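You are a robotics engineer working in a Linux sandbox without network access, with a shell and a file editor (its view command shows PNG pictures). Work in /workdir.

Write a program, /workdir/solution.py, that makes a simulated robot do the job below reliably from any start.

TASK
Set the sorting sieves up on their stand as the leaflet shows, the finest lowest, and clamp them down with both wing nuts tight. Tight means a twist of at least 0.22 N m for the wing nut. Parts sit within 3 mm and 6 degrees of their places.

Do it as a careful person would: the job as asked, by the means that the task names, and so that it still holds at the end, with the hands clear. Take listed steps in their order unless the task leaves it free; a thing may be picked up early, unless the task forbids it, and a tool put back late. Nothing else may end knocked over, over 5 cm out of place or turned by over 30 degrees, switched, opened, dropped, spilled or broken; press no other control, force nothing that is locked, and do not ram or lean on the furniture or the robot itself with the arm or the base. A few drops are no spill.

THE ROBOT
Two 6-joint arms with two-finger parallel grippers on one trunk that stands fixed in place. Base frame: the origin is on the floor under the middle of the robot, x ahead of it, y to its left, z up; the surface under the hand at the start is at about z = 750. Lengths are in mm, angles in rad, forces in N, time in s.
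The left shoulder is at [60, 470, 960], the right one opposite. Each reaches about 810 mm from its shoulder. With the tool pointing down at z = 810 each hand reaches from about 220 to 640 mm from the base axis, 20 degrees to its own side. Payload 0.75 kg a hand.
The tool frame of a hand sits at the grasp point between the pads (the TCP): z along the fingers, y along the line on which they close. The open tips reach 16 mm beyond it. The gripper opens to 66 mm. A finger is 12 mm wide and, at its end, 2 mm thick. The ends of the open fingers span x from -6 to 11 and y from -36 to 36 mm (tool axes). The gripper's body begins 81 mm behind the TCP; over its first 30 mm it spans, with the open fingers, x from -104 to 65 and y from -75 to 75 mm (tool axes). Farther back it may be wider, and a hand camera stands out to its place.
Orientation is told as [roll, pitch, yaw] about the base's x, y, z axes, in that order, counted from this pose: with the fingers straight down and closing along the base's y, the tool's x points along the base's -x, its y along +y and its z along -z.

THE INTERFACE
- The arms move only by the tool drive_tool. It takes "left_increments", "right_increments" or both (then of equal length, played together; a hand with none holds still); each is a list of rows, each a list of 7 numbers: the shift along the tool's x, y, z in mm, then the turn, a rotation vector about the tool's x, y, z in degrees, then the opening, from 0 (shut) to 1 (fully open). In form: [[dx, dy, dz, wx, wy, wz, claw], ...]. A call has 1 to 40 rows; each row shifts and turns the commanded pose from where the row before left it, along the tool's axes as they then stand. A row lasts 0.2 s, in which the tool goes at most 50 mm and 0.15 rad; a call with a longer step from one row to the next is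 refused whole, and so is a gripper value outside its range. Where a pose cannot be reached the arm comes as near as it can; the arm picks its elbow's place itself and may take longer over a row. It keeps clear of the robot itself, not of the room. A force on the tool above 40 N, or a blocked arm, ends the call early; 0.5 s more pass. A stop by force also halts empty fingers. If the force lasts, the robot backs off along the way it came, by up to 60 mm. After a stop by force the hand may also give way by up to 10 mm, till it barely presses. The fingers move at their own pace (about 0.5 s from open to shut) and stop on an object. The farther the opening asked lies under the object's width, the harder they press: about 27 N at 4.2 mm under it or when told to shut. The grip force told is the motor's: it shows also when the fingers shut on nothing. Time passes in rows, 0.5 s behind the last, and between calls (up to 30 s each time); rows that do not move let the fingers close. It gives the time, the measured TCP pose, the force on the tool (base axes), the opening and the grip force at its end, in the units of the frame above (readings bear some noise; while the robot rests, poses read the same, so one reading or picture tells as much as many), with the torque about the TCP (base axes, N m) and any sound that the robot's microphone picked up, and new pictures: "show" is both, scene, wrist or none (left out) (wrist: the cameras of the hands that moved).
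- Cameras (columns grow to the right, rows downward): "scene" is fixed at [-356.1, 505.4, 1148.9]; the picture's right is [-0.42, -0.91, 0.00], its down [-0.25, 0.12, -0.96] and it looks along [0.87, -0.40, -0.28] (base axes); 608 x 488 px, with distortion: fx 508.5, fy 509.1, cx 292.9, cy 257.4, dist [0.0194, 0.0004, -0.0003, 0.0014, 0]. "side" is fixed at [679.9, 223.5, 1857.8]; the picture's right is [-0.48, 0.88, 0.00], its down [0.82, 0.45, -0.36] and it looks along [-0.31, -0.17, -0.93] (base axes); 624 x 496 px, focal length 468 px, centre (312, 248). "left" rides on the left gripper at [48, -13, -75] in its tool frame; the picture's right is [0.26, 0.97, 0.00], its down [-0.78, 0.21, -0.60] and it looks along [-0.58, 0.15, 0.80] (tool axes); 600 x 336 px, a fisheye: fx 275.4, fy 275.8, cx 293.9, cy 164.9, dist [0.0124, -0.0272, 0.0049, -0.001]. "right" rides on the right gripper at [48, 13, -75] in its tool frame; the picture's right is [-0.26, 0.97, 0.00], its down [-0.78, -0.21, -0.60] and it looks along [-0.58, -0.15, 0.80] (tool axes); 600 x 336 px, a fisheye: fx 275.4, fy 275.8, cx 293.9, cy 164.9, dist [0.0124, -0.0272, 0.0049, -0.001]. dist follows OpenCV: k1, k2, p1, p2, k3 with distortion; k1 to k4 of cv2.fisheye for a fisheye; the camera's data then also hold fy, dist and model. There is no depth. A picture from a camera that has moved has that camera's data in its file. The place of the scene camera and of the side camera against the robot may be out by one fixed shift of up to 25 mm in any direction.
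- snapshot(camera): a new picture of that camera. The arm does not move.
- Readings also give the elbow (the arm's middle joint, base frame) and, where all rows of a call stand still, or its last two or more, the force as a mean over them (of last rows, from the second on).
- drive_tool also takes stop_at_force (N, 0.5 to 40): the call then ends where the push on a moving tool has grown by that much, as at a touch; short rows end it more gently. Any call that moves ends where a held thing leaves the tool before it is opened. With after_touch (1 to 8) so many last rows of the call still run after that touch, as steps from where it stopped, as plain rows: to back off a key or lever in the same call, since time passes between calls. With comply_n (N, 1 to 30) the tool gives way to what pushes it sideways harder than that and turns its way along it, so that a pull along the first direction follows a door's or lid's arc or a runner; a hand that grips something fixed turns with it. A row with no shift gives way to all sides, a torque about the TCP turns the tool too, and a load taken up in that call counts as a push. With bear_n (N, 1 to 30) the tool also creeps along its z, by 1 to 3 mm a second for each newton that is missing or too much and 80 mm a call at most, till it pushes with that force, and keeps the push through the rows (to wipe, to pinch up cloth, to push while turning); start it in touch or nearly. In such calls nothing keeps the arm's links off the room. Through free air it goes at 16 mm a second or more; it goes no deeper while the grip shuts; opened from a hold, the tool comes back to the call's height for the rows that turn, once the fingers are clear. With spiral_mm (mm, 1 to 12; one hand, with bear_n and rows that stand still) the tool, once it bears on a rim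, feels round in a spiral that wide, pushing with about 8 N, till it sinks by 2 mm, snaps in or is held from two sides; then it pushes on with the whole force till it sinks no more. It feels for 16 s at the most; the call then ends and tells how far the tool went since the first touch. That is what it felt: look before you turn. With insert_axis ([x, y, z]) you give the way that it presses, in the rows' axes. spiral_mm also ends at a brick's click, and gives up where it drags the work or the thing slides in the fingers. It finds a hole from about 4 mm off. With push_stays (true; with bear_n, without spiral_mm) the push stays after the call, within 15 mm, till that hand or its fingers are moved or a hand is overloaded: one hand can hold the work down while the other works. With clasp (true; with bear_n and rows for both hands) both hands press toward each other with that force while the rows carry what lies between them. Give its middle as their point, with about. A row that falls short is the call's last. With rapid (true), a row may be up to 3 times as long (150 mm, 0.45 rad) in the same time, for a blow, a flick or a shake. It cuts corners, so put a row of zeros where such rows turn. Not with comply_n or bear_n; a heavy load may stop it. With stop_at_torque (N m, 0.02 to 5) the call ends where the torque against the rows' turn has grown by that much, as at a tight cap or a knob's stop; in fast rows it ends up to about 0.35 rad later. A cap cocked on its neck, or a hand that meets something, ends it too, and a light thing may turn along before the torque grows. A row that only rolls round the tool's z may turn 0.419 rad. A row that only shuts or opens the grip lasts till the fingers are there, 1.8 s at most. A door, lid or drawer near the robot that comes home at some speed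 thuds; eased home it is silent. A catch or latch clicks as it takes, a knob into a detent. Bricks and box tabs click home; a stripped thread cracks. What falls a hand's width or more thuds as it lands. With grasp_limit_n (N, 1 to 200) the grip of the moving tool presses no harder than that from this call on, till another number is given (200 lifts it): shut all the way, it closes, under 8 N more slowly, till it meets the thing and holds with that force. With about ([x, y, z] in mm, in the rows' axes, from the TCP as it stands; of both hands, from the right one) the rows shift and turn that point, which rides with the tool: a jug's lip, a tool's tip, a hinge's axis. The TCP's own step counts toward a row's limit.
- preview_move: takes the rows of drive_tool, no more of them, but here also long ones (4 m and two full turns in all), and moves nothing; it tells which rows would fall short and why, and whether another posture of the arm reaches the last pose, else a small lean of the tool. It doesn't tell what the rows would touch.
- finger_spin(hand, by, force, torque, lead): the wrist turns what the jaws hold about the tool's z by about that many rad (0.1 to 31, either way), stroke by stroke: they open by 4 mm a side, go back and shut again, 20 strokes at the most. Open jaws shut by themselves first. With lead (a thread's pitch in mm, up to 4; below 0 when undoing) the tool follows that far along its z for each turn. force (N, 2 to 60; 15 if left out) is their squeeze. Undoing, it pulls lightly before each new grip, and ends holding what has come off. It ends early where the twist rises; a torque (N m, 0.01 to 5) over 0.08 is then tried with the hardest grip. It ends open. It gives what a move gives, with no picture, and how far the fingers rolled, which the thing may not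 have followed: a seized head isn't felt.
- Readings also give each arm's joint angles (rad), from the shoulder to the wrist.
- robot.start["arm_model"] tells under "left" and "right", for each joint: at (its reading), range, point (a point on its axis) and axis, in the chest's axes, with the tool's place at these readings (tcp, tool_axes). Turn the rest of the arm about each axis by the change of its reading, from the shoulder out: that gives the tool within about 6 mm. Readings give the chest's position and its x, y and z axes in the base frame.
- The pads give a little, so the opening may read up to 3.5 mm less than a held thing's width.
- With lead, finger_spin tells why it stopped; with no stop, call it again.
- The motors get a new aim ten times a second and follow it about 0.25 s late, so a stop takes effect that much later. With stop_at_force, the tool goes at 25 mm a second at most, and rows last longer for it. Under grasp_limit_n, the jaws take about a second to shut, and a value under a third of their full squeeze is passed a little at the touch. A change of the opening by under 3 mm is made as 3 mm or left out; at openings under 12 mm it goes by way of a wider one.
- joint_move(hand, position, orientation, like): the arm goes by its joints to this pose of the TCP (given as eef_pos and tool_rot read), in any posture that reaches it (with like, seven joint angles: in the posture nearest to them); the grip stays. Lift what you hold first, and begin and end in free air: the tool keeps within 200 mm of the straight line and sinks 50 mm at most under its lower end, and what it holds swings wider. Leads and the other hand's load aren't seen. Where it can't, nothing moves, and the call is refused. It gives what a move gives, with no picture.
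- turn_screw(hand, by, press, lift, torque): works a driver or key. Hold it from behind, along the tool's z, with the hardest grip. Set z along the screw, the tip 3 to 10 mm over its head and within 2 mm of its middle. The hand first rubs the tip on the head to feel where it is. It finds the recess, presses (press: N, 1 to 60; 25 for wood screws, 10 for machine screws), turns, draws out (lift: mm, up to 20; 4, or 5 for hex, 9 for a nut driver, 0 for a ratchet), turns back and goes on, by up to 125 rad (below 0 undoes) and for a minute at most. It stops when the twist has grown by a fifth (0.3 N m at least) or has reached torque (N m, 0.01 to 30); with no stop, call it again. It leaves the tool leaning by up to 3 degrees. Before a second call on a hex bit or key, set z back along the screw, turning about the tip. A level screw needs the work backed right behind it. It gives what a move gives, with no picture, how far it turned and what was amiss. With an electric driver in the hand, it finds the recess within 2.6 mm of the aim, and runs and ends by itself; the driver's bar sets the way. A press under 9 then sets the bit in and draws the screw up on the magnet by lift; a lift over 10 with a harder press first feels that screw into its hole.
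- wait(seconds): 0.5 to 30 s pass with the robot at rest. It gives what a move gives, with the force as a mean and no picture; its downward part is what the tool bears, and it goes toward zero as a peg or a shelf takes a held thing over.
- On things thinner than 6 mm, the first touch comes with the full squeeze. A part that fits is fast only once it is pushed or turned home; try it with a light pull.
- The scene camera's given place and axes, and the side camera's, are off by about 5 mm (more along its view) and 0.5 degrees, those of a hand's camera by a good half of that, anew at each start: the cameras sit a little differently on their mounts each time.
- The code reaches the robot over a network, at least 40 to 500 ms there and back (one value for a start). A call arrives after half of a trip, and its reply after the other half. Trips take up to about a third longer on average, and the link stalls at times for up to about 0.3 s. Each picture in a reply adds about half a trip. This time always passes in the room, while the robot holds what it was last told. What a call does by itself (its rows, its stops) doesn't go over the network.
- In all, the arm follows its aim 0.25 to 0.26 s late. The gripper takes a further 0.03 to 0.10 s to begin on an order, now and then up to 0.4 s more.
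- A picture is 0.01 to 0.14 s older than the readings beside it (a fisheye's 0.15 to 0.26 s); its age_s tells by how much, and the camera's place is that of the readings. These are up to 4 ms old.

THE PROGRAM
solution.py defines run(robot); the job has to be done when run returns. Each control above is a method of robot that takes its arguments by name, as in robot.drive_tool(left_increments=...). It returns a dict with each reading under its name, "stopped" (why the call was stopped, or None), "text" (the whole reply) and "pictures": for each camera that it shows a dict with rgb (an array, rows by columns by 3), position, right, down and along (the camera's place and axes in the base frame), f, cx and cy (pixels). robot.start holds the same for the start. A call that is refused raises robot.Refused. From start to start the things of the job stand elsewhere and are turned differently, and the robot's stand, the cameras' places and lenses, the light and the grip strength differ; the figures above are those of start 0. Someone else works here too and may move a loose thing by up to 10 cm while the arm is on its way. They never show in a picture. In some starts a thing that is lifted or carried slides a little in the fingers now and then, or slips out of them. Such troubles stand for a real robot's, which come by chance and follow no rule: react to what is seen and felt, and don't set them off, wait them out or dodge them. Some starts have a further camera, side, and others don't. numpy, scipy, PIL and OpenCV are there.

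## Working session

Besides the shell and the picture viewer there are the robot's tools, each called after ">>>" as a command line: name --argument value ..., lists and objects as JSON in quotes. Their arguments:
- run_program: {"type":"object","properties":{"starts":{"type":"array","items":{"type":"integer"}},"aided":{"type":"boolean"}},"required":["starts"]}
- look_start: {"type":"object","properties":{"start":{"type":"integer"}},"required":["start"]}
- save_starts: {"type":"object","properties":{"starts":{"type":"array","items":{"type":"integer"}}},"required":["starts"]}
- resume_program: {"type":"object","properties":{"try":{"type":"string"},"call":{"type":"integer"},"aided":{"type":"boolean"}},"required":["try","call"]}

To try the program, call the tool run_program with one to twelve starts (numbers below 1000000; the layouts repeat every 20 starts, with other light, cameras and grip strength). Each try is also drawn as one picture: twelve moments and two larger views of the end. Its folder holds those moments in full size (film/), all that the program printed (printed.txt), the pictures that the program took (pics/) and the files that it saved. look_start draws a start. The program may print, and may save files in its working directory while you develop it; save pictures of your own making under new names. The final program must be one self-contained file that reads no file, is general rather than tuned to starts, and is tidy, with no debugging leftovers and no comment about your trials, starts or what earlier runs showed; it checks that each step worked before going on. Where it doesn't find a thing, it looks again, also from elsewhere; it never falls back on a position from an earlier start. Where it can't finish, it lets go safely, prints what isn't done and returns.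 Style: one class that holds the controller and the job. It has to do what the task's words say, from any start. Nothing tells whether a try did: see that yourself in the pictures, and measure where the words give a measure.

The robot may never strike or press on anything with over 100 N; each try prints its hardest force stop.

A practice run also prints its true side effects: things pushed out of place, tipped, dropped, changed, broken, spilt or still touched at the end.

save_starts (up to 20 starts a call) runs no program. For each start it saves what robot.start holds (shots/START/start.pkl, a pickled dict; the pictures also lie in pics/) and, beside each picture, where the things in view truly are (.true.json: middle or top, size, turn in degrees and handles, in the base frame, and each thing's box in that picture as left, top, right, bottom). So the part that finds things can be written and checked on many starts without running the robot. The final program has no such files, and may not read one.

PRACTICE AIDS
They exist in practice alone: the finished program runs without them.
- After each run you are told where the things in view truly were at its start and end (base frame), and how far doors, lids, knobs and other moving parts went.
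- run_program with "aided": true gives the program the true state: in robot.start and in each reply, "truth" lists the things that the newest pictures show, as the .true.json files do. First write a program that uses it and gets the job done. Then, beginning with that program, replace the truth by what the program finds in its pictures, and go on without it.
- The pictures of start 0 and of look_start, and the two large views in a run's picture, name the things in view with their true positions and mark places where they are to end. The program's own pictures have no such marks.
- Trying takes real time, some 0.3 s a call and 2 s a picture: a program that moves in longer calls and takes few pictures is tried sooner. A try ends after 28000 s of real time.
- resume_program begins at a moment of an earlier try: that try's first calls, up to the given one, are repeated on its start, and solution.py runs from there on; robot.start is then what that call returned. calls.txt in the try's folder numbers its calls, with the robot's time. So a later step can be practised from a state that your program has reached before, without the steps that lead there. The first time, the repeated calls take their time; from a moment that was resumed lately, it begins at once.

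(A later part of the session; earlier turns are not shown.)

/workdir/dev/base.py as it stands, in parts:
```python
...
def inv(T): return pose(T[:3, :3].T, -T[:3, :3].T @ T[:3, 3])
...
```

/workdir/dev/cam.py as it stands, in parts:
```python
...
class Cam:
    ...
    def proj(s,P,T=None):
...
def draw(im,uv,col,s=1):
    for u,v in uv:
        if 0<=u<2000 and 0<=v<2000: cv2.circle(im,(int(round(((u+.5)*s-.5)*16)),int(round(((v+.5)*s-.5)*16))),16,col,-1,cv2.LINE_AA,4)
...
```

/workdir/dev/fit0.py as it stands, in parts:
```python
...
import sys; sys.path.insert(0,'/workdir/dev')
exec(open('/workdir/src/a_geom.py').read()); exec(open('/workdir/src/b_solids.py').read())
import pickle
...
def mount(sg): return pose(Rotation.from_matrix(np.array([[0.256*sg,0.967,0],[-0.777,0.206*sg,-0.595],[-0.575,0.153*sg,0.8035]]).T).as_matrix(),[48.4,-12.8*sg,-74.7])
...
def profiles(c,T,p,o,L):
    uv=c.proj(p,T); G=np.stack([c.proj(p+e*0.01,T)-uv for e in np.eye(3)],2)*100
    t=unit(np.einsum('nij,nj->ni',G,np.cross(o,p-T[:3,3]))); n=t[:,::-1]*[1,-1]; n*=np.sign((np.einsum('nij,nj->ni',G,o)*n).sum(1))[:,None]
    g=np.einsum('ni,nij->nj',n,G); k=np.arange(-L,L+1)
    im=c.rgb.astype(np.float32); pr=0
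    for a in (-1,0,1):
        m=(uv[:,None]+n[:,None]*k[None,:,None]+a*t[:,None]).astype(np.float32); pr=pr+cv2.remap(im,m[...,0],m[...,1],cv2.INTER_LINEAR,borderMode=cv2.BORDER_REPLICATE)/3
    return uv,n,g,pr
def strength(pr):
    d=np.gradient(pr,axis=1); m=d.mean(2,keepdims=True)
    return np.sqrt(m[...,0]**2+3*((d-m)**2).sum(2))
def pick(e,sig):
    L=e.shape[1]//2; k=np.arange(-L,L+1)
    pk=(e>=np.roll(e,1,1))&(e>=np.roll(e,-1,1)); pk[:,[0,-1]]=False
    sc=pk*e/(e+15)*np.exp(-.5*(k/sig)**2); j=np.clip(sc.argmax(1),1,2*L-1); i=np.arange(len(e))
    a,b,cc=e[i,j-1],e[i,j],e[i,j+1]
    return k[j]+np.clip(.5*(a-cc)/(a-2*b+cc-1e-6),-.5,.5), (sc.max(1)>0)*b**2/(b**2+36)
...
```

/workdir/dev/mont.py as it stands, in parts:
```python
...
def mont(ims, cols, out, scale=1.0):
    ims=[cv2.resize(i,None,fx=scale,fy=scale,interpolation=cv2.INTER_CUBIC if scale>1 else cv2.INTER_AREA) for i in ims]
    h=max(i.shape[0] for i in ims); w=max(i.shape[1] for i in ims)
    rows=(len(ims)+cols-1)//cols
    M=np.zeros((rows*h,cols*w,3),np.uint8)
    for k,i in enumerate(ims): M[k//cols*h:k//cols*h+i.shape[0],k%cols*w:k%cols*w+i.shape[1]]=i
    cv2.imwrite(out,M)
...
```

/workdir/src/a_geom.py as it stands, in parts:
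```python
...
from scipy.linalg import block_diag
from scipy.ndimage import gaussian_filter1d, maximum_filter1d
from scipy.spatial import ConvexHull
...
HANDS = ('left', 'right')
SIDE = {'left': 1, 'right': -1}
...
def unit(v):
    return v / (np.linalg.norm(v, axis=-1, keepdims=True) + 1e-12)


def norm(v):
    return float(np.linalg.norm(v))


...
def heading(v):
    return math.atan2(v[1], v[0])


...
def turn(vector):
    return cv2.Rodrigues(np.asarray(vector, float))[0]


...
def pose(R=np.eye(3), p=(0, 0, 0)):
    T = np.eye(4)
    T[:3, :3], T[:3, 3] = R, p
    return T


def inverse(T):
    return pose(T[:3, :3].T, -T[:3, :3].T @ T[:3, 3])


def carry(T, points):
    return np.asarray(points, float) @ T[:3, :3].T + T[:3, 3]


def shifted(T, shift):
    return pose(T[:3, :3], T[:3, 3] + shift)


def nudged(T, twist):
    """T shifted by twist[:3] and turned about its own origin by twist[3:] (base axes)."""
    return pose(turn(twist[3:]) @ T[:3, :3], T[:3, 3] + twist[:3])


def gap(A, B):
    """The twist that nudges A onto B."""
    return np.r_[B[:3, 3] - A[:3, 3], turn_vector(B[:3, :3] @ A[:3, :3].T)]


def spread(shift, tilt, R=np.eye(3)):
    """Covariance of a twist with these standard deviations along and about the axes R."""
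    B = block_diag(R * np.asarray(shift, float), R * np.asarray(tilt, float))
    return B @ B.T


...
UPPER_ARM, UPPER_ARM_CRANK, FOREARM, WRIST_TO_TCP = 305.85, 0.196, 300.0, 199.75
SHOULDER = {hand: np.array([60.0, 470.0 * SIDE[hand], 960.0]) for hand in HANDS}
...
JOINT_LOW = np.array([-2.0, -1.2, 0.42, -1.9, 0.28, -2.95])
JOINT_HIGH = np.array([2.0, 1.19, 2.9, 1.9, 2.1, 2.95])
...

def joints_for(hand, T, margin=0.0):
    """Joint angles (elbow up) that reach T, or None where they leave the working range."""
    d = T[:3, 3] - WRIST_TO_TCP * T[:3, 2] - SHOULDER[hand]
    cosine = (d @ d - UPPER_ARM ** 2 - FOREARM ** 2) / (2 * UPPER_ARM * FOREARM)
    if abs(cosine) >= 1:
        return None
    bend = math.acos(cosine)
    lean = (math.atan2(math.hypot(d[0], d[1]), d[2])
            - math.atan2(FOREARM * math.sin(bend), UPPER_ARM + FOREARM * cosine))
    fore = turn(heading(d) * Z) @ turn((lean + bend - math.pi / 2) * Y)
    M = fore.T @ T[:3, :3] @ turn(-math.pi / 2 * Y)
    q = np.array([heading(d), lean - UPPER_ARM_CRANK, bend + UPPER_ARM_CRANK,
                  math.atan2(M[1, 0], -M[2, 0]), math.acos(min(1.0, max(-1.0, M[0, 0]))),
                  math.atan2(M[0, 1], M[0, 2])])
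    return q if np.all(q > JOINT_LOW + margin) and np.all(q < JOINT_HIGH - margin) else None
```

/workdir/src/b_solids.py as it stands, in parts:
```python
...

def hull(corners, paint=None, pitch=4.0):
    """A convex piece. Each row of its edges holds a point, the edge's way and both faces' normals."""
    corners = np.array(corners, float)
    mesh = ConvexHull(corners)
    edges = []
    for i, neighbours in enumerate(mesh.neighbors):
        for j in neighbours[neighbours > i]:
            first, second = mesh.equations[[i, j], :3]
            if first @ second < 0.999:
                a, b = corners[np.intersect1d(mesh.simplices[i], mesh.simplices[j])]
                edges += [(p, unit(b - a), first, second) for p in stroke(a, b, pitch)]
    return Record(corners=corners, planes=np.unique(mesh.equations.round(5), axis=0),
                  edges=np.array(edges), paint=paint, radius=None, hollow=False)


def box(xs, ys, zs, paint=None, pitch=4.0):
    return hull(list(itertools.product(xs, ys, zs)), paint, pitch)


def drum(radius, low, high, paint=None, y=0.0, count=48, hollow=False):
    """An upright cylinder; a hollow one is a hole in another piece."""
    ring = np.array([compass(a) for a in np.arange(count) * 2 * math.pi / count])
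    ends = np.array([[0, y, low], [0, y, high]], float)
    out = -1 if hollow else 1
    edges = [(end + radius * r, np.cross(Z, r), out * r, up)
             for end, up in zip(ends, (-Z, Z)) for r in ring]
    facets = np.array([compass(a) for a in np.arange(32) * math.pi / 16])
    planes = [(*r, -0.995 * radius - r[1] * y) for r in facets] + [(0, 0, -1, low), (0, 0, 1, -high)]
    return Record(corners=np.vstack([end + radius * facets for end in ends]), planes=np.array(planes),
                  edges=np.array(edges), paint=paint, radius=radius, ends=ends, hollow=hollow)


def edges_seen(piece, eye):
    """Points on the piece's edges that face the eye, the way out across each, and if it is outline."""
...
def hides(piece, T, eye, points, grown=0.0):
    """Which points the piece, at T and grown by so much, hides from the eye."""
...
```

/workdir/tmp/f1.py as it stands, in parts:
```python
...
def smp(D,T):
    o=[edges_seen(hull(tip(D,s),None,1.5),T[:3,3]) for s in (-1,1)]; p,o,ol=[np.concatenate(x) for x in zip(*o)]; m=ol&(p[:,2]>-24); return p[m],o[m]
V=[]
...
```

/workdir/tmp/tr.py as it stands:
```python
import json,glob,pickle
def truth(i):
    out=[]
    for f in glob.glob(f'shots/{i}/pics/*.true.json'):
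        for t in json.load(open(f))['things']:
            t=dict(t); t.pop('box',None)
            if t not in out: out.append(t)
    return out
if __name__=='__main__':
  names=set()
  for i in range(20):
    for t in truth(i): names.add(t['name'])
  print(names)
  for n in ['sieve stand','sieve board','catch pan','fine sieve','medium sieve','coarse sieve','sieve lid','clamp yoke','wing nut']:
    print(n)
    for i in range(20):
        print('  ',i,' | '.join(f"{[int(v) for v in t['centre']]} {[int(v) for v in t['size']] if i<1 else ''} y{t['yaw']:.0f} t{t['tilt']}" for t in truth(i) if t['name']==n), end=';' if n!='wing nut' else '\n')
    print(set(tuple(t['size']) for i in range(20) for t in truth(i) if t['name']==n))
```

View /workdir/tmp/m.png

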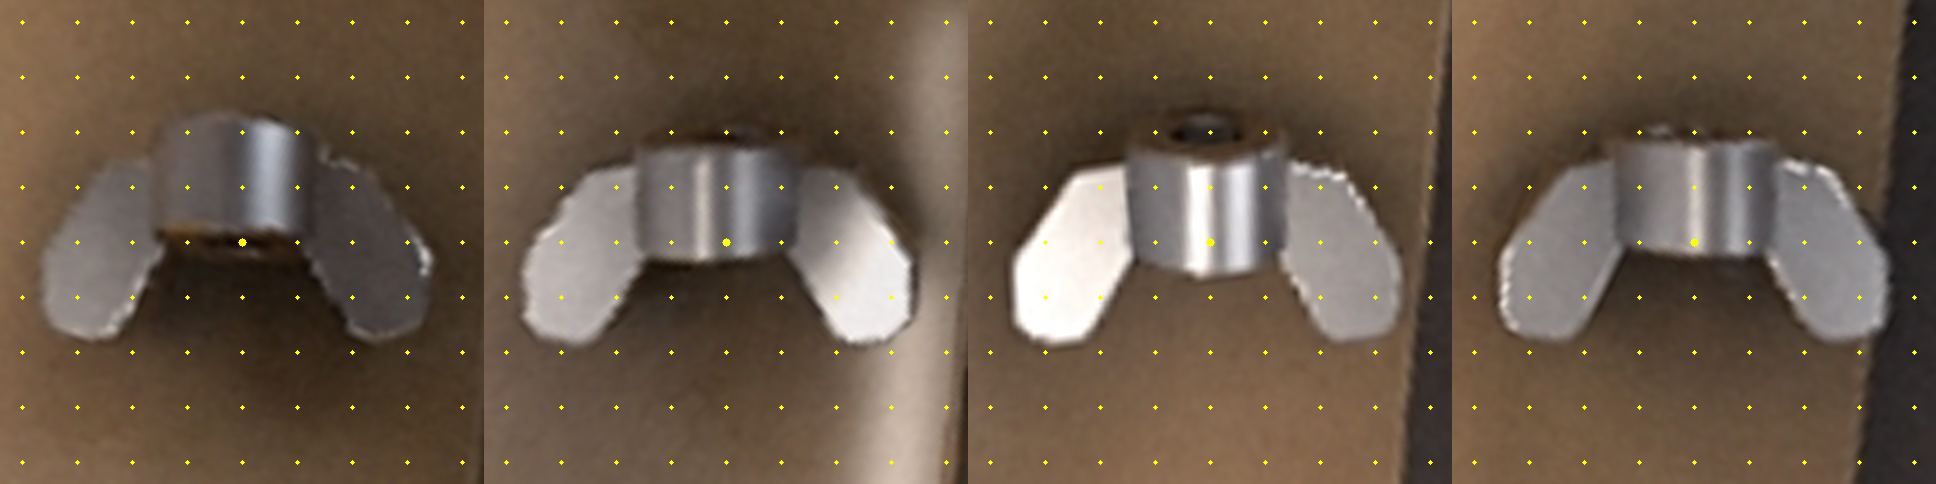

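```bash
cd /workdir; export OMP_NUM_THREADS=1 OPENBLAS_NUM_THREADS=1
cat >> tmp/f1.py <<'E'
ims=[]
for v in V[40:42]:
    im=big((255*(v.c.rgb/255)**.7).astype(np.uint8),3); p,o=smp(D,v.T); draw(im,v.c.proj(p,v.T),(0,255,0),3); ims.append(im[200:1000,250:1650])
mont(ims,1,'tmp/m.png',.8)
E
python3 tmp/f1.py >/dev/null
```

```text
(no output)
```

View /workdir/tmp/m.png

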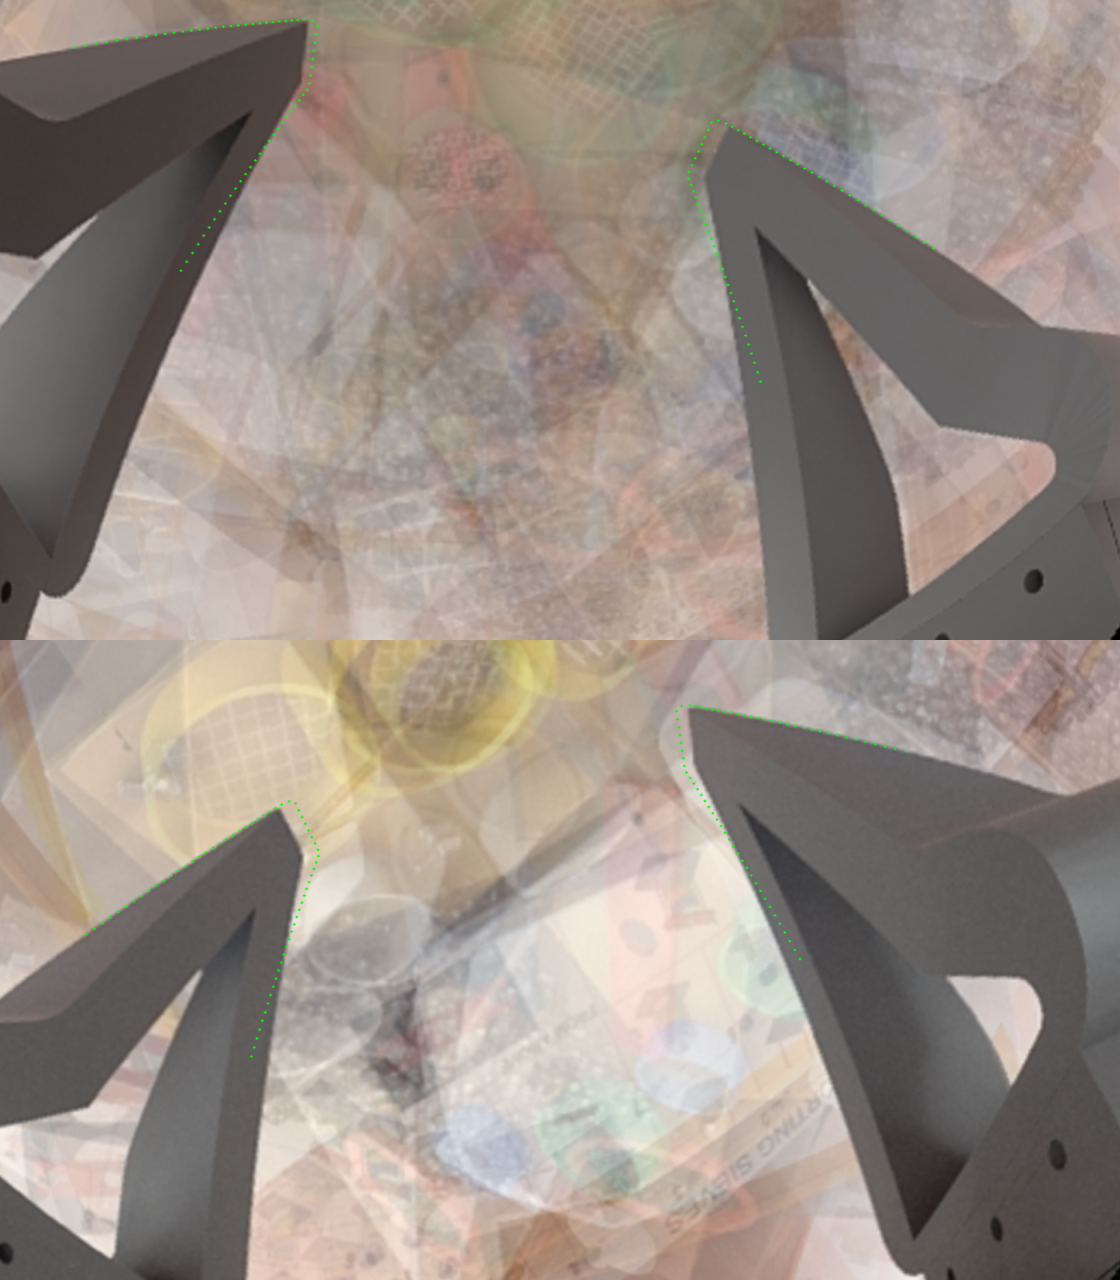

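```bash
cd /workdir; export OMP_NUM_THREADS=1 OPENBLAS_NUM_THREADS=1; cat > tmp/f1.py <<'E'
import sys; sys.path.insert(0,'/workdir/dev')
from fit0 import *
np.set_printoptions(precision=2,suppress=True,linewidth=170)
D=dict(xn=7.3,xf=-1.5,zn=15.5,zf=14.5,t0=1.,y0=0.,xn1=17.,xf1=-16.5,yi=7.,yo=26.)
def smp(D,T,w):
    s=Record(**D); P=[];O=[]
    for sd in (-1,1):
        f=lambda x,y,z: np.array([x,sd*(w/2+y),z]); mid=f(2,8,-15)
        L=[(f(s.xn,s.y0+s.t0,s.zn),f(s.xn1,s.yo,-37),np.linspace(.02,.7,25))]
        if w>30: L+=[(f(s.xn,s.y0,s.zn),f(s.xf,s.y0,s.zf),np.linspace(.1,.9,10)),(f(s.xf,s.y0,s.zf),f(s.xf1,s.yi,-37),np.linspace(.02,.9,25))]
        for a,b,t in L:
            p=a+np.outer(t,b-a); o=unit(np.cross(b-a,T[:3,3]-p)); o*=np.sign(((p-mid)*o).sum(1))[:,None]; P.append(p);O.append(o)
    return np.vstack(P),np.vstack(O)
V=[]
for i in range(20):
    s=pickle.load(open(f'shots/{i}/start.pkl','rb'))
    for h in HANDS: V.append(Record(cs=[(Cam(s['pictures'][h]),66)],h=h,T=mount(SIDE[h]),n=i))
for r in ('003_start8','003_start19','003_start13'):
    log=pickle.load(open(f'runs/{r}/log.pkl','rb'))
    for h in HANDS:
        cs=[]
        for w in (66,50,33,16):
            ls=[l for l in log if l['cam']==h and abs(l['read'][h+'_grip_width']-w)<(.1 if w==66 else 1)]; c=Cam(ls[0]['pic']); c.rgb=np.mean([l['pic']['rgb'] for l in ls],0); cs.append((c,np.mean([l['read'][h+'_grip_width'] for l in ls])))
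        V.append(Record(cs=cs,h=h,T=mount(SIDE[h]),n=r))
G=np.array(list(itertools.product(*[np.arange(-7,7.1,.5)]*3)))
for v in V:
    for _ in range(2):
        p,o=smp(D,v.T,66); uv,n,g,pr=profiles(v.cs[0][0],v.T,p,o,45); e=strength(pr); e=gaussian_filter1d(e/(e+6),1.5,axis=1); e-=gaussian_filter1d(e,6,axis=1)
        sc=e[np.arange(len(p)),np.clip(np.rint(-G@g.T).astype(int)+45,0,90)].sum(1); v.T=shifted(v.T,G[sc.argmax()])
keys=list(D); sd=np.r_[[2.5]*3,[.004]*3]; K=len(keys)
for sig in (4,3,3,2,2,1.5,1,1,.7,.7,.7,.7):
    A=np.eye(K)*.01; b=np.zeros(K); back=[]
    for v in V:
        rows=[]
        for c,w in v.cs:
            p,o=smp(D,v.T,w); uv,n,g,pr=profiles(c,v.T,p,o,10); r,wt=pick(strength(pr),sig*1.5); W=wt/(1+(r/sig)**2)**2
            Jg=np.stack([((smp(dict(D,**{k:D[k]+1e-5}),v.T,w)[0]-p)*g).sum(1)/1e-5 for k in keys],1); rows.append((r,W,Jg,-np.c_[g,np.cross(p-v.T[:3,3],g)]))
        r,W,Jg,J=[np.concatenate(x) for x in zip(*rows)]; v.good=(abs(r)<1).mean()
        Hi=np.linalg.inv(J.T@(J*W[:,None])+np.diag(sd**-2)*4); B=J.T@(Jg*W[:,None]); bc=J.T@(W*r)-4*gap(mount(SIDE[v.h]),v.T)/sd**2
        if v.good>.7 or sig>2: A+=Jg.T@(Jg*W[:,None])-B.T@Hi@B; b+=Jg.T@(W*r)-B.T@Hi@bc
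        back.append((v,Hi,B,bc))
    x=np.linalg.solve(A,b)
    for j,k in enumerate(keys): D[k]+=x[j]
    for v,Hi,B,bc in back: v.T=nudged(v.T,Hi@(bc-B@x))
print({k:round(float(x),2) for k,x in D.items()}); print(np.array([v.good for v in V]))
for h in HANDS:
    g=np.array([gap(mount(SIDE[h]),v.T) for v in V[:40] if v.h==h and v.good>.7])*[1,1,1,1e3,1e3,1e3]; print(h,len(g),g.mean(0),g.std(0),abs(g).max(0))
for v in V[40:]: print(v.n,v.h,gap(mount(SIDE[v.h]),v.T)*[1,1,1,1e3,1e3,1e3])
E
python3 tmp/f1.py
cat > tmp/g1.py <<'E'
import sys; sys.path.insert(0,'/workdir/dev')
from fit0 import *
allf,D,K=pickle.load(open('tmp/ba2.pkl','rb'))
for gam in (1,1.5,2.2):
  out=[]
  for r,fs in allf.items():
    for h in HANDS:
        pr=np.concatenate([f.pr[f.ol&(abs(f.r)<1)] for f in fs if f.h==h]); res,wt=pick(strength(255*(pr/255)**gam),1.2)
        Yi,Yo=pr[:,6].mean(1),pr[:,10].mean(1); c=(Yi-Yo)/(Yi+Yo+1); m=abs(res)<1.2
        out.append(f"{np.polyfit(c[m],res[m],1)[0]:.2f}/{np.median(abs(res)):.2f}")
  print(gam,out)
E
python3 tmp/g1.py
```

```text
{'xn': 8.84, 'xf': -0.99, 'zn': 15.91, 'zf': 16.02, 't0': 2.05, 'y0': -0.06, 'xn1': 19.23, 'xf1': -20.04, 'yi': 5.13, 'yo': 25.08}
[0.99 0.98 0.98 0.99 0.96 1.   0.97 0.97 0.99 0.97 0.97 0.95 0.98 0.95 0.95 0.97 0.99 0.97 0.95 0.99 0.68 0.97 0.92 0.96 0.98 0.6  0.98 0.97 0.98 0.97 0.95 0.99 0.97
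 0.98 0.94 0.74 0.97 0.97 0.96 0.98 0.98 0.98 0.99 1.   0.99 1.  ]
left 19 [-0.24  0.57 -0.29 -0.15 -0.02 -0.33] [1.94 1.46 2.45 0.98 0.55 1.43] [4.6  3.74 6.13 1.77 1.06 3.35]
right 19 [ 0.02  1.44 -0.1  -0.34 -0.11  0.17] [2.57 2.08 2.49 0.92 0.61 1.53] [5.73 3.9  6.56 1.97 1.49 2.73]
003_start8 left [-4.6   0.51  0.12  1.86 -1.37 -0.18]
003_start8 right [ 1.62  3.28  0.83 -1.74  1.71 -0.53]
003_start19 left [ 3.31 -0.81  1.74  0.62  0.57 -3.01]
003_start19 right [ 3.59  1.2   1.41  1.18  0.34 -1.57]
003_start13 left [ 0.16  3.87  2.28  0.62  1.24 -0.36]
003_start13 right [ 0.12  2.59  0.93  1.37  0.04 -0.98]
1 ['0.34/0.12', '0.30/0.16', '0.48/0.18', '0.53/0.22', '0.42/0.18', '0.43/0.20', '0.65/0.19', '0.29/0.14']
1.5 ['0.04/0.12', '-0.00/0.17', '0.17/0.17', '0.18/0.18', '0.06/0.16', '0.03/0.16', '0.23/0.16', '0.00/0.14']
2.2 ['-0.28/0.20', '-0.32/0.22', '-0.18/0.20', '-0.22/0.20', '-0.32/0.22', '-0.40/0.21', '-0.23/0.20', '-0.32/0.20']
```

```bash
cd /workdir
python3 - <<'E'
import sys; sys.path.insert(0,'/workdir/tmp')
from tr import truth
seen=set()
for i in range(20):
    T=truth(i); S=[t for t in T if t['name']=='sieve stand'][0]['centre']
    for t in T:
        if t['name'] in('sieve leaflet','frosted stock box'):
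            k=(t['name'],t['centre'][0]-S[0],t['centre'][1]-S[1],t['centre'][2],tuple(t['size']),t['yaw'],t['tilt'],tuple(t['foot_top_z']))
            if k not in seen: seen.add(k); print(k)
E
python3 - <<'E'
import re
p='/workdir/src/a_geom.py'; s=open(p).read()
a=s.index('def joints_for'); s=s[:a]+'''def joints_at(hand, T):
    """The joint angles, elbow up, that come nearest to the tool pose T."""
    d = T[:3, 3] - WRIST_TO_TCP * T[:3, 2] - SHOULDER[hand]
    cosine = min(1.0, max(-1.0, (d @ d - UPPER_ARM ** 2 - FOREARM ** 2) / (2 * UPPER_ARM * FOREARM)))
    bend = math.acos(cosine)
    lean = (math.atan2(math.hypot(d[0], d[1]), d[2])
            - math.atan2(FOREARM * math.sin(bend), UPPER_ARM + FOREARM * cosine))
    fore = turn(heading(d) * Z) @ turn((lean + bend - math.pi / 2) * Y)
    M = fore.T @ T[:3, :3] @ turn(-math.pi / 2 * Y)
    return np.array([heading(d), lean - UPPER_ARM_CRANK, bend + UPPER_ARM_CRANK,
                     math.atan2(M[1, 0], -M[2, 0]), math.acos(min(1.0, max(-1.0, M[0, 0]))),
                     math.atan2(M[0, 1], M[0, 2])])


def joint_room(q):
    """How far the nearest joint is from the end of its working range."""
    return float(np.minimum(q - JOINT_LOW, JOINT_HIGH - q).min())


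'''
s=s.replace('''def spread(''','''def lever(offset):
    """Maps a body's twist about one point to its twist about a point that far from there."""
    A = np.eye(6)
    A[:3, 3:] = np.cross(np.eye(3), offset).T
    return A


def spread(''')
s=s.replace("from scipy.ndimage import gaussian_filter1d, maximum_filter1d","from scipy.ndimage import gaussian_filter1d")
open(p,'w').write(s)
E
cat > src/c_models.py <<'E'
# ---------------------------------------------------------------- the kit and the hands

TABLE_TOP, BOARD_TOP = 750.0, 759.0
BOARD_HALF = np.array([114.8, 320.0])
STAND_ON_BOARD = np.array([50.0, 0.0, 0.0])
PLATE_HEIGHT, ROD_OFFSET, ROD_HEIGHT = 11.0, 58.0, 158.0
SIEVE_RADIUS, SIEVE_WALL, SIEVE_HEIGHT, SIEVE_FOOT = 38.0, 2.5, 34.0, 6.0
LID_HEIGHT, KNOB_RADIUS, KNOB_TOP = 10.0, 8.0, 30.0
YOKE_HALF, YOKE_HEIGHT = np.array([15.9, 71.9]), 10.0
HUB_RADIUS, HUB_HEIGHT, WING_HALF = 7.2, 10.0, 1.5
WING = [(6.5, 2.5), (11.5, 3.2), (17.3, 11.5), (17.4, 16.0), (15.0, 18.5), (11.5, 18.5), (6.5, 9.5)]

BOARD = [box((-BOARD_HALF[0], BOARD_HALF[0]), (-BOARD_HALF[1], BOARD_HALF[1]), (-0.9, -0.7), 'wood', 8)]
STAND = [box((-49.9, 49.9), (-79.6, 79.6), (0, PLATE_HEIGHT), 'slate', 4),
         drum(39.6, PLATE_HEIGHT, 17.0, 'steel'), drum(36.0, PLATE_HEIGHT, 17.0, 'steel', hollow=True),
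         *(drum(2.95, PLATE_HEIGHT, ROD_HEIGHT - 1.5, 'steel', side * ROD_OFFSET, 8) for side in (-1, 1))]
LID = [drum(SIEVE_RADIUS, 7.0, LID_HEIGHT, 'white', count=72),
       drum(KNOB_RADIUS, LID_HEIGHT, KNOB_TOP, 'white', count=16)]
YOKE = [box((-YOKE_HALF[0], YOKE_HALF[0]), (-YOKE_HALF[1], YOKE_HALF[1]), (0, YOKE_HEIGHT), 'red', 3),
        drum(10.1, 0, YOKE_HEIGHT, 'steel', 0, 24, True),
        *(drum(3.7, 0, YOKE_HEIGHT, 'steel', side * ROD_OFFSET, 12, True) for side in (-1, 1))]
NUT = [drum(HUB_RADIUS, 0, HUB_HEIGHT, 'steel', count=32),
       *(hull([(side * r, y, z) for r, z in WING for y in (-WING_HALF, WING_HALF)], 'steel', 1.3)
         for side in (-1, 1))]


def sieve(paint):
    return [drum(SIEVE_RADIUS, SIEVE_FOOT, SIEVE_HEIGHT, paint, count=72)]


def finger(side):
    """One finger of the shut hand as three pieces, the tip first."""
    sections = [(16, -1, 8.84, 0, 2), (-37, -20, 19.2, 5.1, 25.1), (-44, -24, 25, 6, 28),
                (-55, -24, 26, 7, 28), (-61, -18, 19, 7, 29), (-82, -18, 21, 7, 29)]
    corners = [[(x, side * y, z) for x in (x0, x1) for y in (y0, y1)] for z, x0, x1, y0, y1 in sections]
    return [hull(np.vstack(corners[a:b]), 'steel', pitch) for a, b, pitch in ((0, 2, 1.5), (1, 5, 9), (4, 6, 9))]


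FINGERS = {side: finger(side) for side in (-1, 1)}
FINGERTIP = np.array([3.9, 0.0, 16.0])
PALM = {hand: [hull([(x, y, z) for z in (-108, -81) for side in (-1, 1)
                     for x, y in ((-33, side * 25), (37, side * 25), (-20, side * 75), (24, side * 75))], pitch=10),
               box((30, 66), (-13 * SIDE[hand] - 14, -13 * SIDE[hand] + 14), (-100, -70), pitch=10),
               box((-106, -52), (-24, 24), (-152, -104), pitch=10),
               box((-60, 32), (-32, 32), (-225, -108), pitch=10)] for hand in HANDS}


def hand_solids(hand, T, opening):
    """The hand as (pieces, pose) pairs: both fingers, then the palm."""
    return [(FINGERS[side], T @ pose(p=side * opening / 2 * Y)) for side in (-1, 1)] + [(PALM[hand], T)]


E
cat > src/d_vision.py <<'E'
# ---------------------------------------------------------------- pictures

# Each paint as seen beside the board's wood: a stretch in the plane of log(red / green) and
# log(blue / green), its width, and the range of log brightness.
PAINTS = {
    'wood': ((0.04, -0.12), (-0.09, 0.09), 0.07, (-0.7, 0.7)),
    'slate': ((-0.2, 0.2), (-0.36, 0.37), 0.08, (-1.8, 0.25)),
    'grey': ((-0.14, 0.12), (-0.31, 0.31), 0.07, (-0.7, 1.5)),
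    'white': ((-0.13, 0.11), (-0.26, 0.26), 0.07, (-0.3, 1.5)),
    'green': ((-0.5, -0.12), (-1.7, -0.3), 0.17, (-2.0, 1.0)),
    'yellow': ((-0.1, -0.38), (0.15, -1.9), 0.14, (-2.0, 1.0)),
    'blue': ((-0.45, 0.58), (-1.4, 1.05), 0.13, (-2.0, 1.0)),
    'red': ((0.35, 0.17), (1.3, 0.0), 0.16, (-2.0, 1.0)),
}
STRONG_PAINTS = ('wood', 'green', 'yellow', 'blue', 'red')
EDGE_GAMMA = 1.6


def tint(rgb, wood):
    """Two chroma values and the brightness of colours, all as logarithms relative to the wood."""
    rel = np.log(rgb + 10.0) - np.log(wood + 10.0)
    return np.stack([rel[..., 0] - rel[..., 1], rel[..., 2] - rel[..., 1]], -1), rel.mean(-1)


def looks_like(paint, rgb, wood):
    a, b, width, (dark, bright) = (np.array(v) for v in PAINTS[paint])
    chroma, light = tint(rgb, wood)
    along = np.clip((chroma - a) @ (b - a) / ((b - a) @ (b - a)), 0, 1)
    off = np.linalg.norm(chroma - a - along[..., None] * (b - a), axis=-1) / width
    return np.exp(-0.5 * (off ** 2 + ((light - np.clip(light, dark, bright)) / 0.15) ** 2))


def lens_angle(view, angle):
    return angle * np.polyval([*view.dist[::-1], 1.0], np.minimum(angle, 1.4) ** 2)


def project(view, points):
    local = (points - view.T[:3, 3]) @ view.T[:3, :3]
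    off_axis = np.hypot(local[..., 0], local[..., 1]) + 1e-9
    scale = lens_angle(view, np.arctan2(off_axis, local[..., 2])) / off_axis
    return local[..., :2] * scale[..., None] * view.focal + view.centre


def in_frame(view, pixels, border=4):
    rows, columns = view.rgb.shape[:2]
    return ((pixels > border).all(-1) & (pixels < [columns - 1 - border, rows - 1 - border]).all(-1)
            & (np.linalg.norm(pixels - view.centre, axis=-1) < columns / 2 - 4 - border))


def sample(view, pixels):
    pixels = pixels.astype(np.float32)
    return cv2.remap(view.rgb, pixels[..., 0], pixels[..., 1], cv2.INTER_LINEAR,
                     borderMode=cv2.BORDER_REPLICATE)


def in_sight(view, points, things):
    """Which points lie in the picture, hidden neither by a hand nor by one of the things."""
    eye = view.T[:3, 3]
    seen = in_frame(view, project(view, points))
    rays = unit(points - eye)
    for pieces, T, grown in view.hands + [(t.pieces, t.T, -0.3) for t in things]:
        for piece in pieces:
            if not piece.hollow:
                miss = np.linalg.norm(np.cross(rays, carry(T, piece.middle) - eye), axis=1)
                near = seen & (miss < piece.size + 2 * abs(grown))
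                if near.any():
                    seen[near] = ~hides(piece, T, eye, points[near], grown)
    return seen


def expected_edges(view, thing, things):
    """The thing's edge points in sight, where they fall and how they shift across the edge."""
    eye = view.T[:3, 3]
    parts = [edges_seen(piece, carry(inverse(thing.T), eye)) for piece in thing.pieces]
    paint = np.concatenate([[piece.paint] * len(part[0]) for piece, part in zip(thing.pieces, parts)])
    points, out, outline = (np.concatenate(column) for column in zip(*parts))
    points, out = carry(thing.T, points), out @ thing.T[:3, :3].T
    seen = in_sight(view, points, things)
    points, out = points[seen], out[seen]
    pixels = project(view, points)
    flow = np.stack([project(view, points + 0.01 * axis) - pixels for axis in (X, Y, Z)], 2) / 0.01
    along = unit(np.einsum('nij,nj->ni', flow, np.cross(out, points - eye)))
    across = along[:, ::-1] * [1, -1]
    across *= np.sign((np.einsum('nij,nj->ni', flow, out) * across).sum(1))[:, None]
    return Record(view=view, thing=thing, points=points, pixels=pixels, along=along, across=across,
                  slope=np.einsum('ni,nij->nj', across, flow), outline=outline[seen], paint=paint[seen])


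def scan(edges, reach):
    """Rate each pixel within reach across the expected edges as the true edge."""
    edges.steps = np.arange(-reach, reach + 1)
    lines = edges.pixels[:, None] + edges.across[:, None] * np.arange(-reach - 2, reach + 3)[:, None]
    colours = sum(sample(edges.view, lines + side * edges.along[:, None]) for side in (-1, 0, 1)) / 3

    def contrast(values):
        change = (values[:, 3:-1] - values[:, 1:-3]) / 2
        grey = change.mean(2, keepdims=True)
        return np.sqrt(grey[..., 0] ** 2 + 3 * ((change - grey) ** 2).sum(2))

    strength = contrast(colours)
    edges.sharp = contrast((colours / 255) ** EDGE_GAMMA)
    edges.rating = strength ** 2 / (strength ** 2 + 30) * (0.6 + 0.4 * strength / (strength + 25))
    for paint in set(edges.paint) & set(PAINTS):
        rows = edges.paint == paint
        like = looks_like(paint, colours[rows], edges.view.wood)
        edges.rating[rows] *= 0.1 + 0.9 * like[:, :-4]
        if paint in STRONG_PAINTS:
            edges.rating[rows] *= np.where(edges.outline[rows, None], 1 - 0.7 * like[:, 4:], 0.1 + 0.9 * like[:, 4:])
    return edges


def nearest_edge(edges, sigma):
    """For each scanned point, the offset of the likeliest edge and the trust in it."""
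    sharp, rows = edges.sharp, np.arange(len(edges.points))
    peaks = (sharp[:, 1:-1] >= sharp[:, :-2]) & (sharp[:, 1:-1] > sharp[:, 2:])
    score = peaks * edges.rating[:, 1:-1] * np.exp(-0.5 * (edges.steps[1:-1] / sigma) ** 2)
    best = score.argmax(1) + 1
    before, at, after = (sharp[rows, best + k] for k in (-1, 0, 1))
    offset = edges.steps[best] + np.clip(0.5 * (before - after) / (before - 2 * at + after - 1e-9), -0.5, 0.5)
    return offset, edges.rating[rows, best] * (score.max(1) > 0)


def edge_jacobian(edges, movers):
    """How far each edge point moves across its edge with the twists of the movers (views, things)."""
    J = np.zeros((len(edges.points), 6 * len(movers)))
    for k, mover in enumerate(movers):
        if mover is edges.view or mover is edges.thing:
            moment = np.cross(edges.points - mover.T[:3, 3], edges.slope)
            J[:, 6 * k:6 * k + 6] = np.c_[edges.slope, moment] * (1 if mover is edges.thing else -1)
    return J


def all_edges(pairs, things):
    found = (expected_edges(view, thing, things) for view, thing in pairs)
    return [edges for edges in found if len(edges.points)]


def search_pose(mover, cov, pairs, things):
    """Move one view or thing, by a narrowing random search, to where outlines match best."""
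    rng, start, weight = np.random.default_rng(1), mover.T, np.linalg.inv(cov)
    for share in (1.0, 0.25):
        found = all_edges(pairs, things)
        if not found:
            return
        outline = np.concatenate([e.outline & ((e.paint != 'steel') | (e.thing is mover)) for e in found])
        J = np.vstack([edge_jacobian(e, [mover]) for e in found])[outline]
        if len(J) < 12:
            return
        mean, scatter = np.zeros(6), cov * (1.5 * share) ** 2
        blur = float(np.median(np.sqrt((J @ scatter * J).sum(1))))
        reach = int(np.clip(3 * blur, 6, 50))
        rating = np.vstack([scan(e, reach).rating for e in found])[outline]
        rating[:, [0, -1]] = 0
        for _ in range(8):
            if blur < 0.9:
                break
            width = max(1.0, 0.4 * blur)
            soft = np.tanh(gaussian_filter1d(rating, width, axis=1, mode='constant') * width)
            tries = rng.multivariate_normal(mean, scatter, 500, check_valid='ignore')
            hits = np.clip(np.rint(tries @ J.T).astype(int) + reach, 0, 2 * reach)
            total = tries + gap(start, mover.T)
            score = soft[np.arange(len(J)), hits].sum(1) - 0.7 * (total @ weight * total).sum(1)
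            best = tries[np.argsort(-score)[:40]]
            mean, scatter = best.mean(0), 1.2 * np.cov(best.T)
            blur = float(np.median(np.sqrt((J @ scatter * J).sum(1))))
        mover.T = nudged(mover.T, mean)


def refine_poses(movers, priors, cov, pairs, things, sigmas=(2.5, 1.6, 1.1, 0.8, 0.8)):
    """Fit the movers together to the nearest edges; gives their covariance afterwards."""
    weight = information = np.linalg.inv(cov)
    for sigma in sigmas:
        found = [scan(e, 8) for e in all_edges(pairs, things)]
        if not found:
            break
        offset, trust = (np.concatenate(c) for c in zip(*(nearest_edge(e, 1.5 * sigma) for e in found)))
        trust = trust * np.concatenate([np.where(e.outline, 1.0, 0.35) for e in found])
        J = np.vstack([edge_jacobian(e, movers) for e in found])
        away = np.concatenate([gap(prior, mover.T) for prior, mover in zip(priors, movers)])
        step = np.zeros(len(away))
        for _ in range(4):
            w = trust / (1 + ((offset - J @ step) / sigma) ** 2) ** 2
            information = J.T @ (J * w[:, None]) + weight
            step = np.linalg.solve(information, J.T @ (w * offset) - weight @ away)
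        for mover, twist in zip(movers, step.reshape(-1, 6)):
            mover.T = nudged(mover.T, twist)
    return np.linalg.inv(information)


def agreement(views, thing, things):
    """The share of the thing's outline that the pictures confirm, and how many points were in sight."""
    confirmed = count = 0
    for edges in all_edges([(view, thing) for view in views], things):
        offset, trust = nearest_edge(scan(edges, 4), 1.2)
        confirmed += (np.minimum(2 * trust, 1) * np.exp(-(offset / 1.5) ** 4))[edges.outline].sum()
        count += int(edges.outline.sum())
    return confirmed / max(count, 10), count


def ground_grid(T, xs, ys, height):
    """Points over a grid in the level frame T, at this height."""
    grid = carry(T, np.stack([*np.meshgrid(xs, ys, indexing='ij'), np.zeros((len(xs), len(ys)))], -1))
    grid[..., 2] = height
    return grid


def overhead(view, grid, things):
    """The picture laid out on the grid, and where it shows the grid."""
    coarse = grid[::3, ::3]
    seen = in_sight(view, coarse.reshape(-1, 3), things).reshape(coarse.shape[:2])
    seen = cv2.erode(seen.astype(np.uint8), np.ones((2, 2), np.uint8), anchor=(0, 0))
    seen = seen.repeat(3, 0).repeat(3, 1)[:grid.shape[0], :grid.shape[1]]
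    return sample(view, project(view, grid)), seen > 0


E
python3 - <<'E'
p='/workdir/src/b_solids.py'; s=open(p).read()
s=s.replace('''def hull(''','''def solid(corners, planes, edges, paint, radius=None, ends=None, hollow=False):
    """A convex piece. Each row of its edges holds a point, the edge's way and both faces' normals."""
    middle = corners.mean(0)
    return Record(corners=corners, planes=np.array(planes), edges=np.array(edges), paint=paint,
                  middle=middle, size=np.linalg.norm(corners - middle, axis=1).max(),
                  radius=radius, ends=ends, hollow=hollow)


def hull(''',1).replace('''pitch=4.0):
    """A convex piece. Each row of its edges holds a point, the edge's way and both faces' normals."""
''','''pitch=4.0):
''')
s=s.replace('''    return Record(corners=corners, planes=np.unique(mesh.equations.round(5), axis=0),
                  edges=np.array(edges), paint=paint, radius=None, hollow=False)''','''    return solid(corners, np.unique(mesh.equations.round(5), axis=0), edges, paint)''')
s=s.replace('''    return Record(corners=np.vstack([end + radius * facets for end in ends]), planes=np.array(planes),
                  edges=np.array(edges), paint=paint, radius=radius, ends=ends, hollow=hollow)''','''    return solid(np.vstack([end + radius * facets for end in ends]), planes, edges, paint, radius, ends, hollow)''')
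open(p,'w').write(s)
E
cat src/[a-d]_*.py > tmp/x.py; python3 tmp/x.py
```

```text
('sieve leaflet', 90.0, -470.0, 883.0, (420.0, 193.0, 265.0), -165.0, 0, (750.0, 1015.0))
('sieve leaflet', 75.0, -478.0, 883.0, (420.0, 193.0, 265.0), -165.0, 0, (750.0, 1015.0))
('frosted stock box', 241.0, -108.0, 820.0, (374.0, 349.0, 140.0), -93.0, 0, (750.0, 890.0))
```

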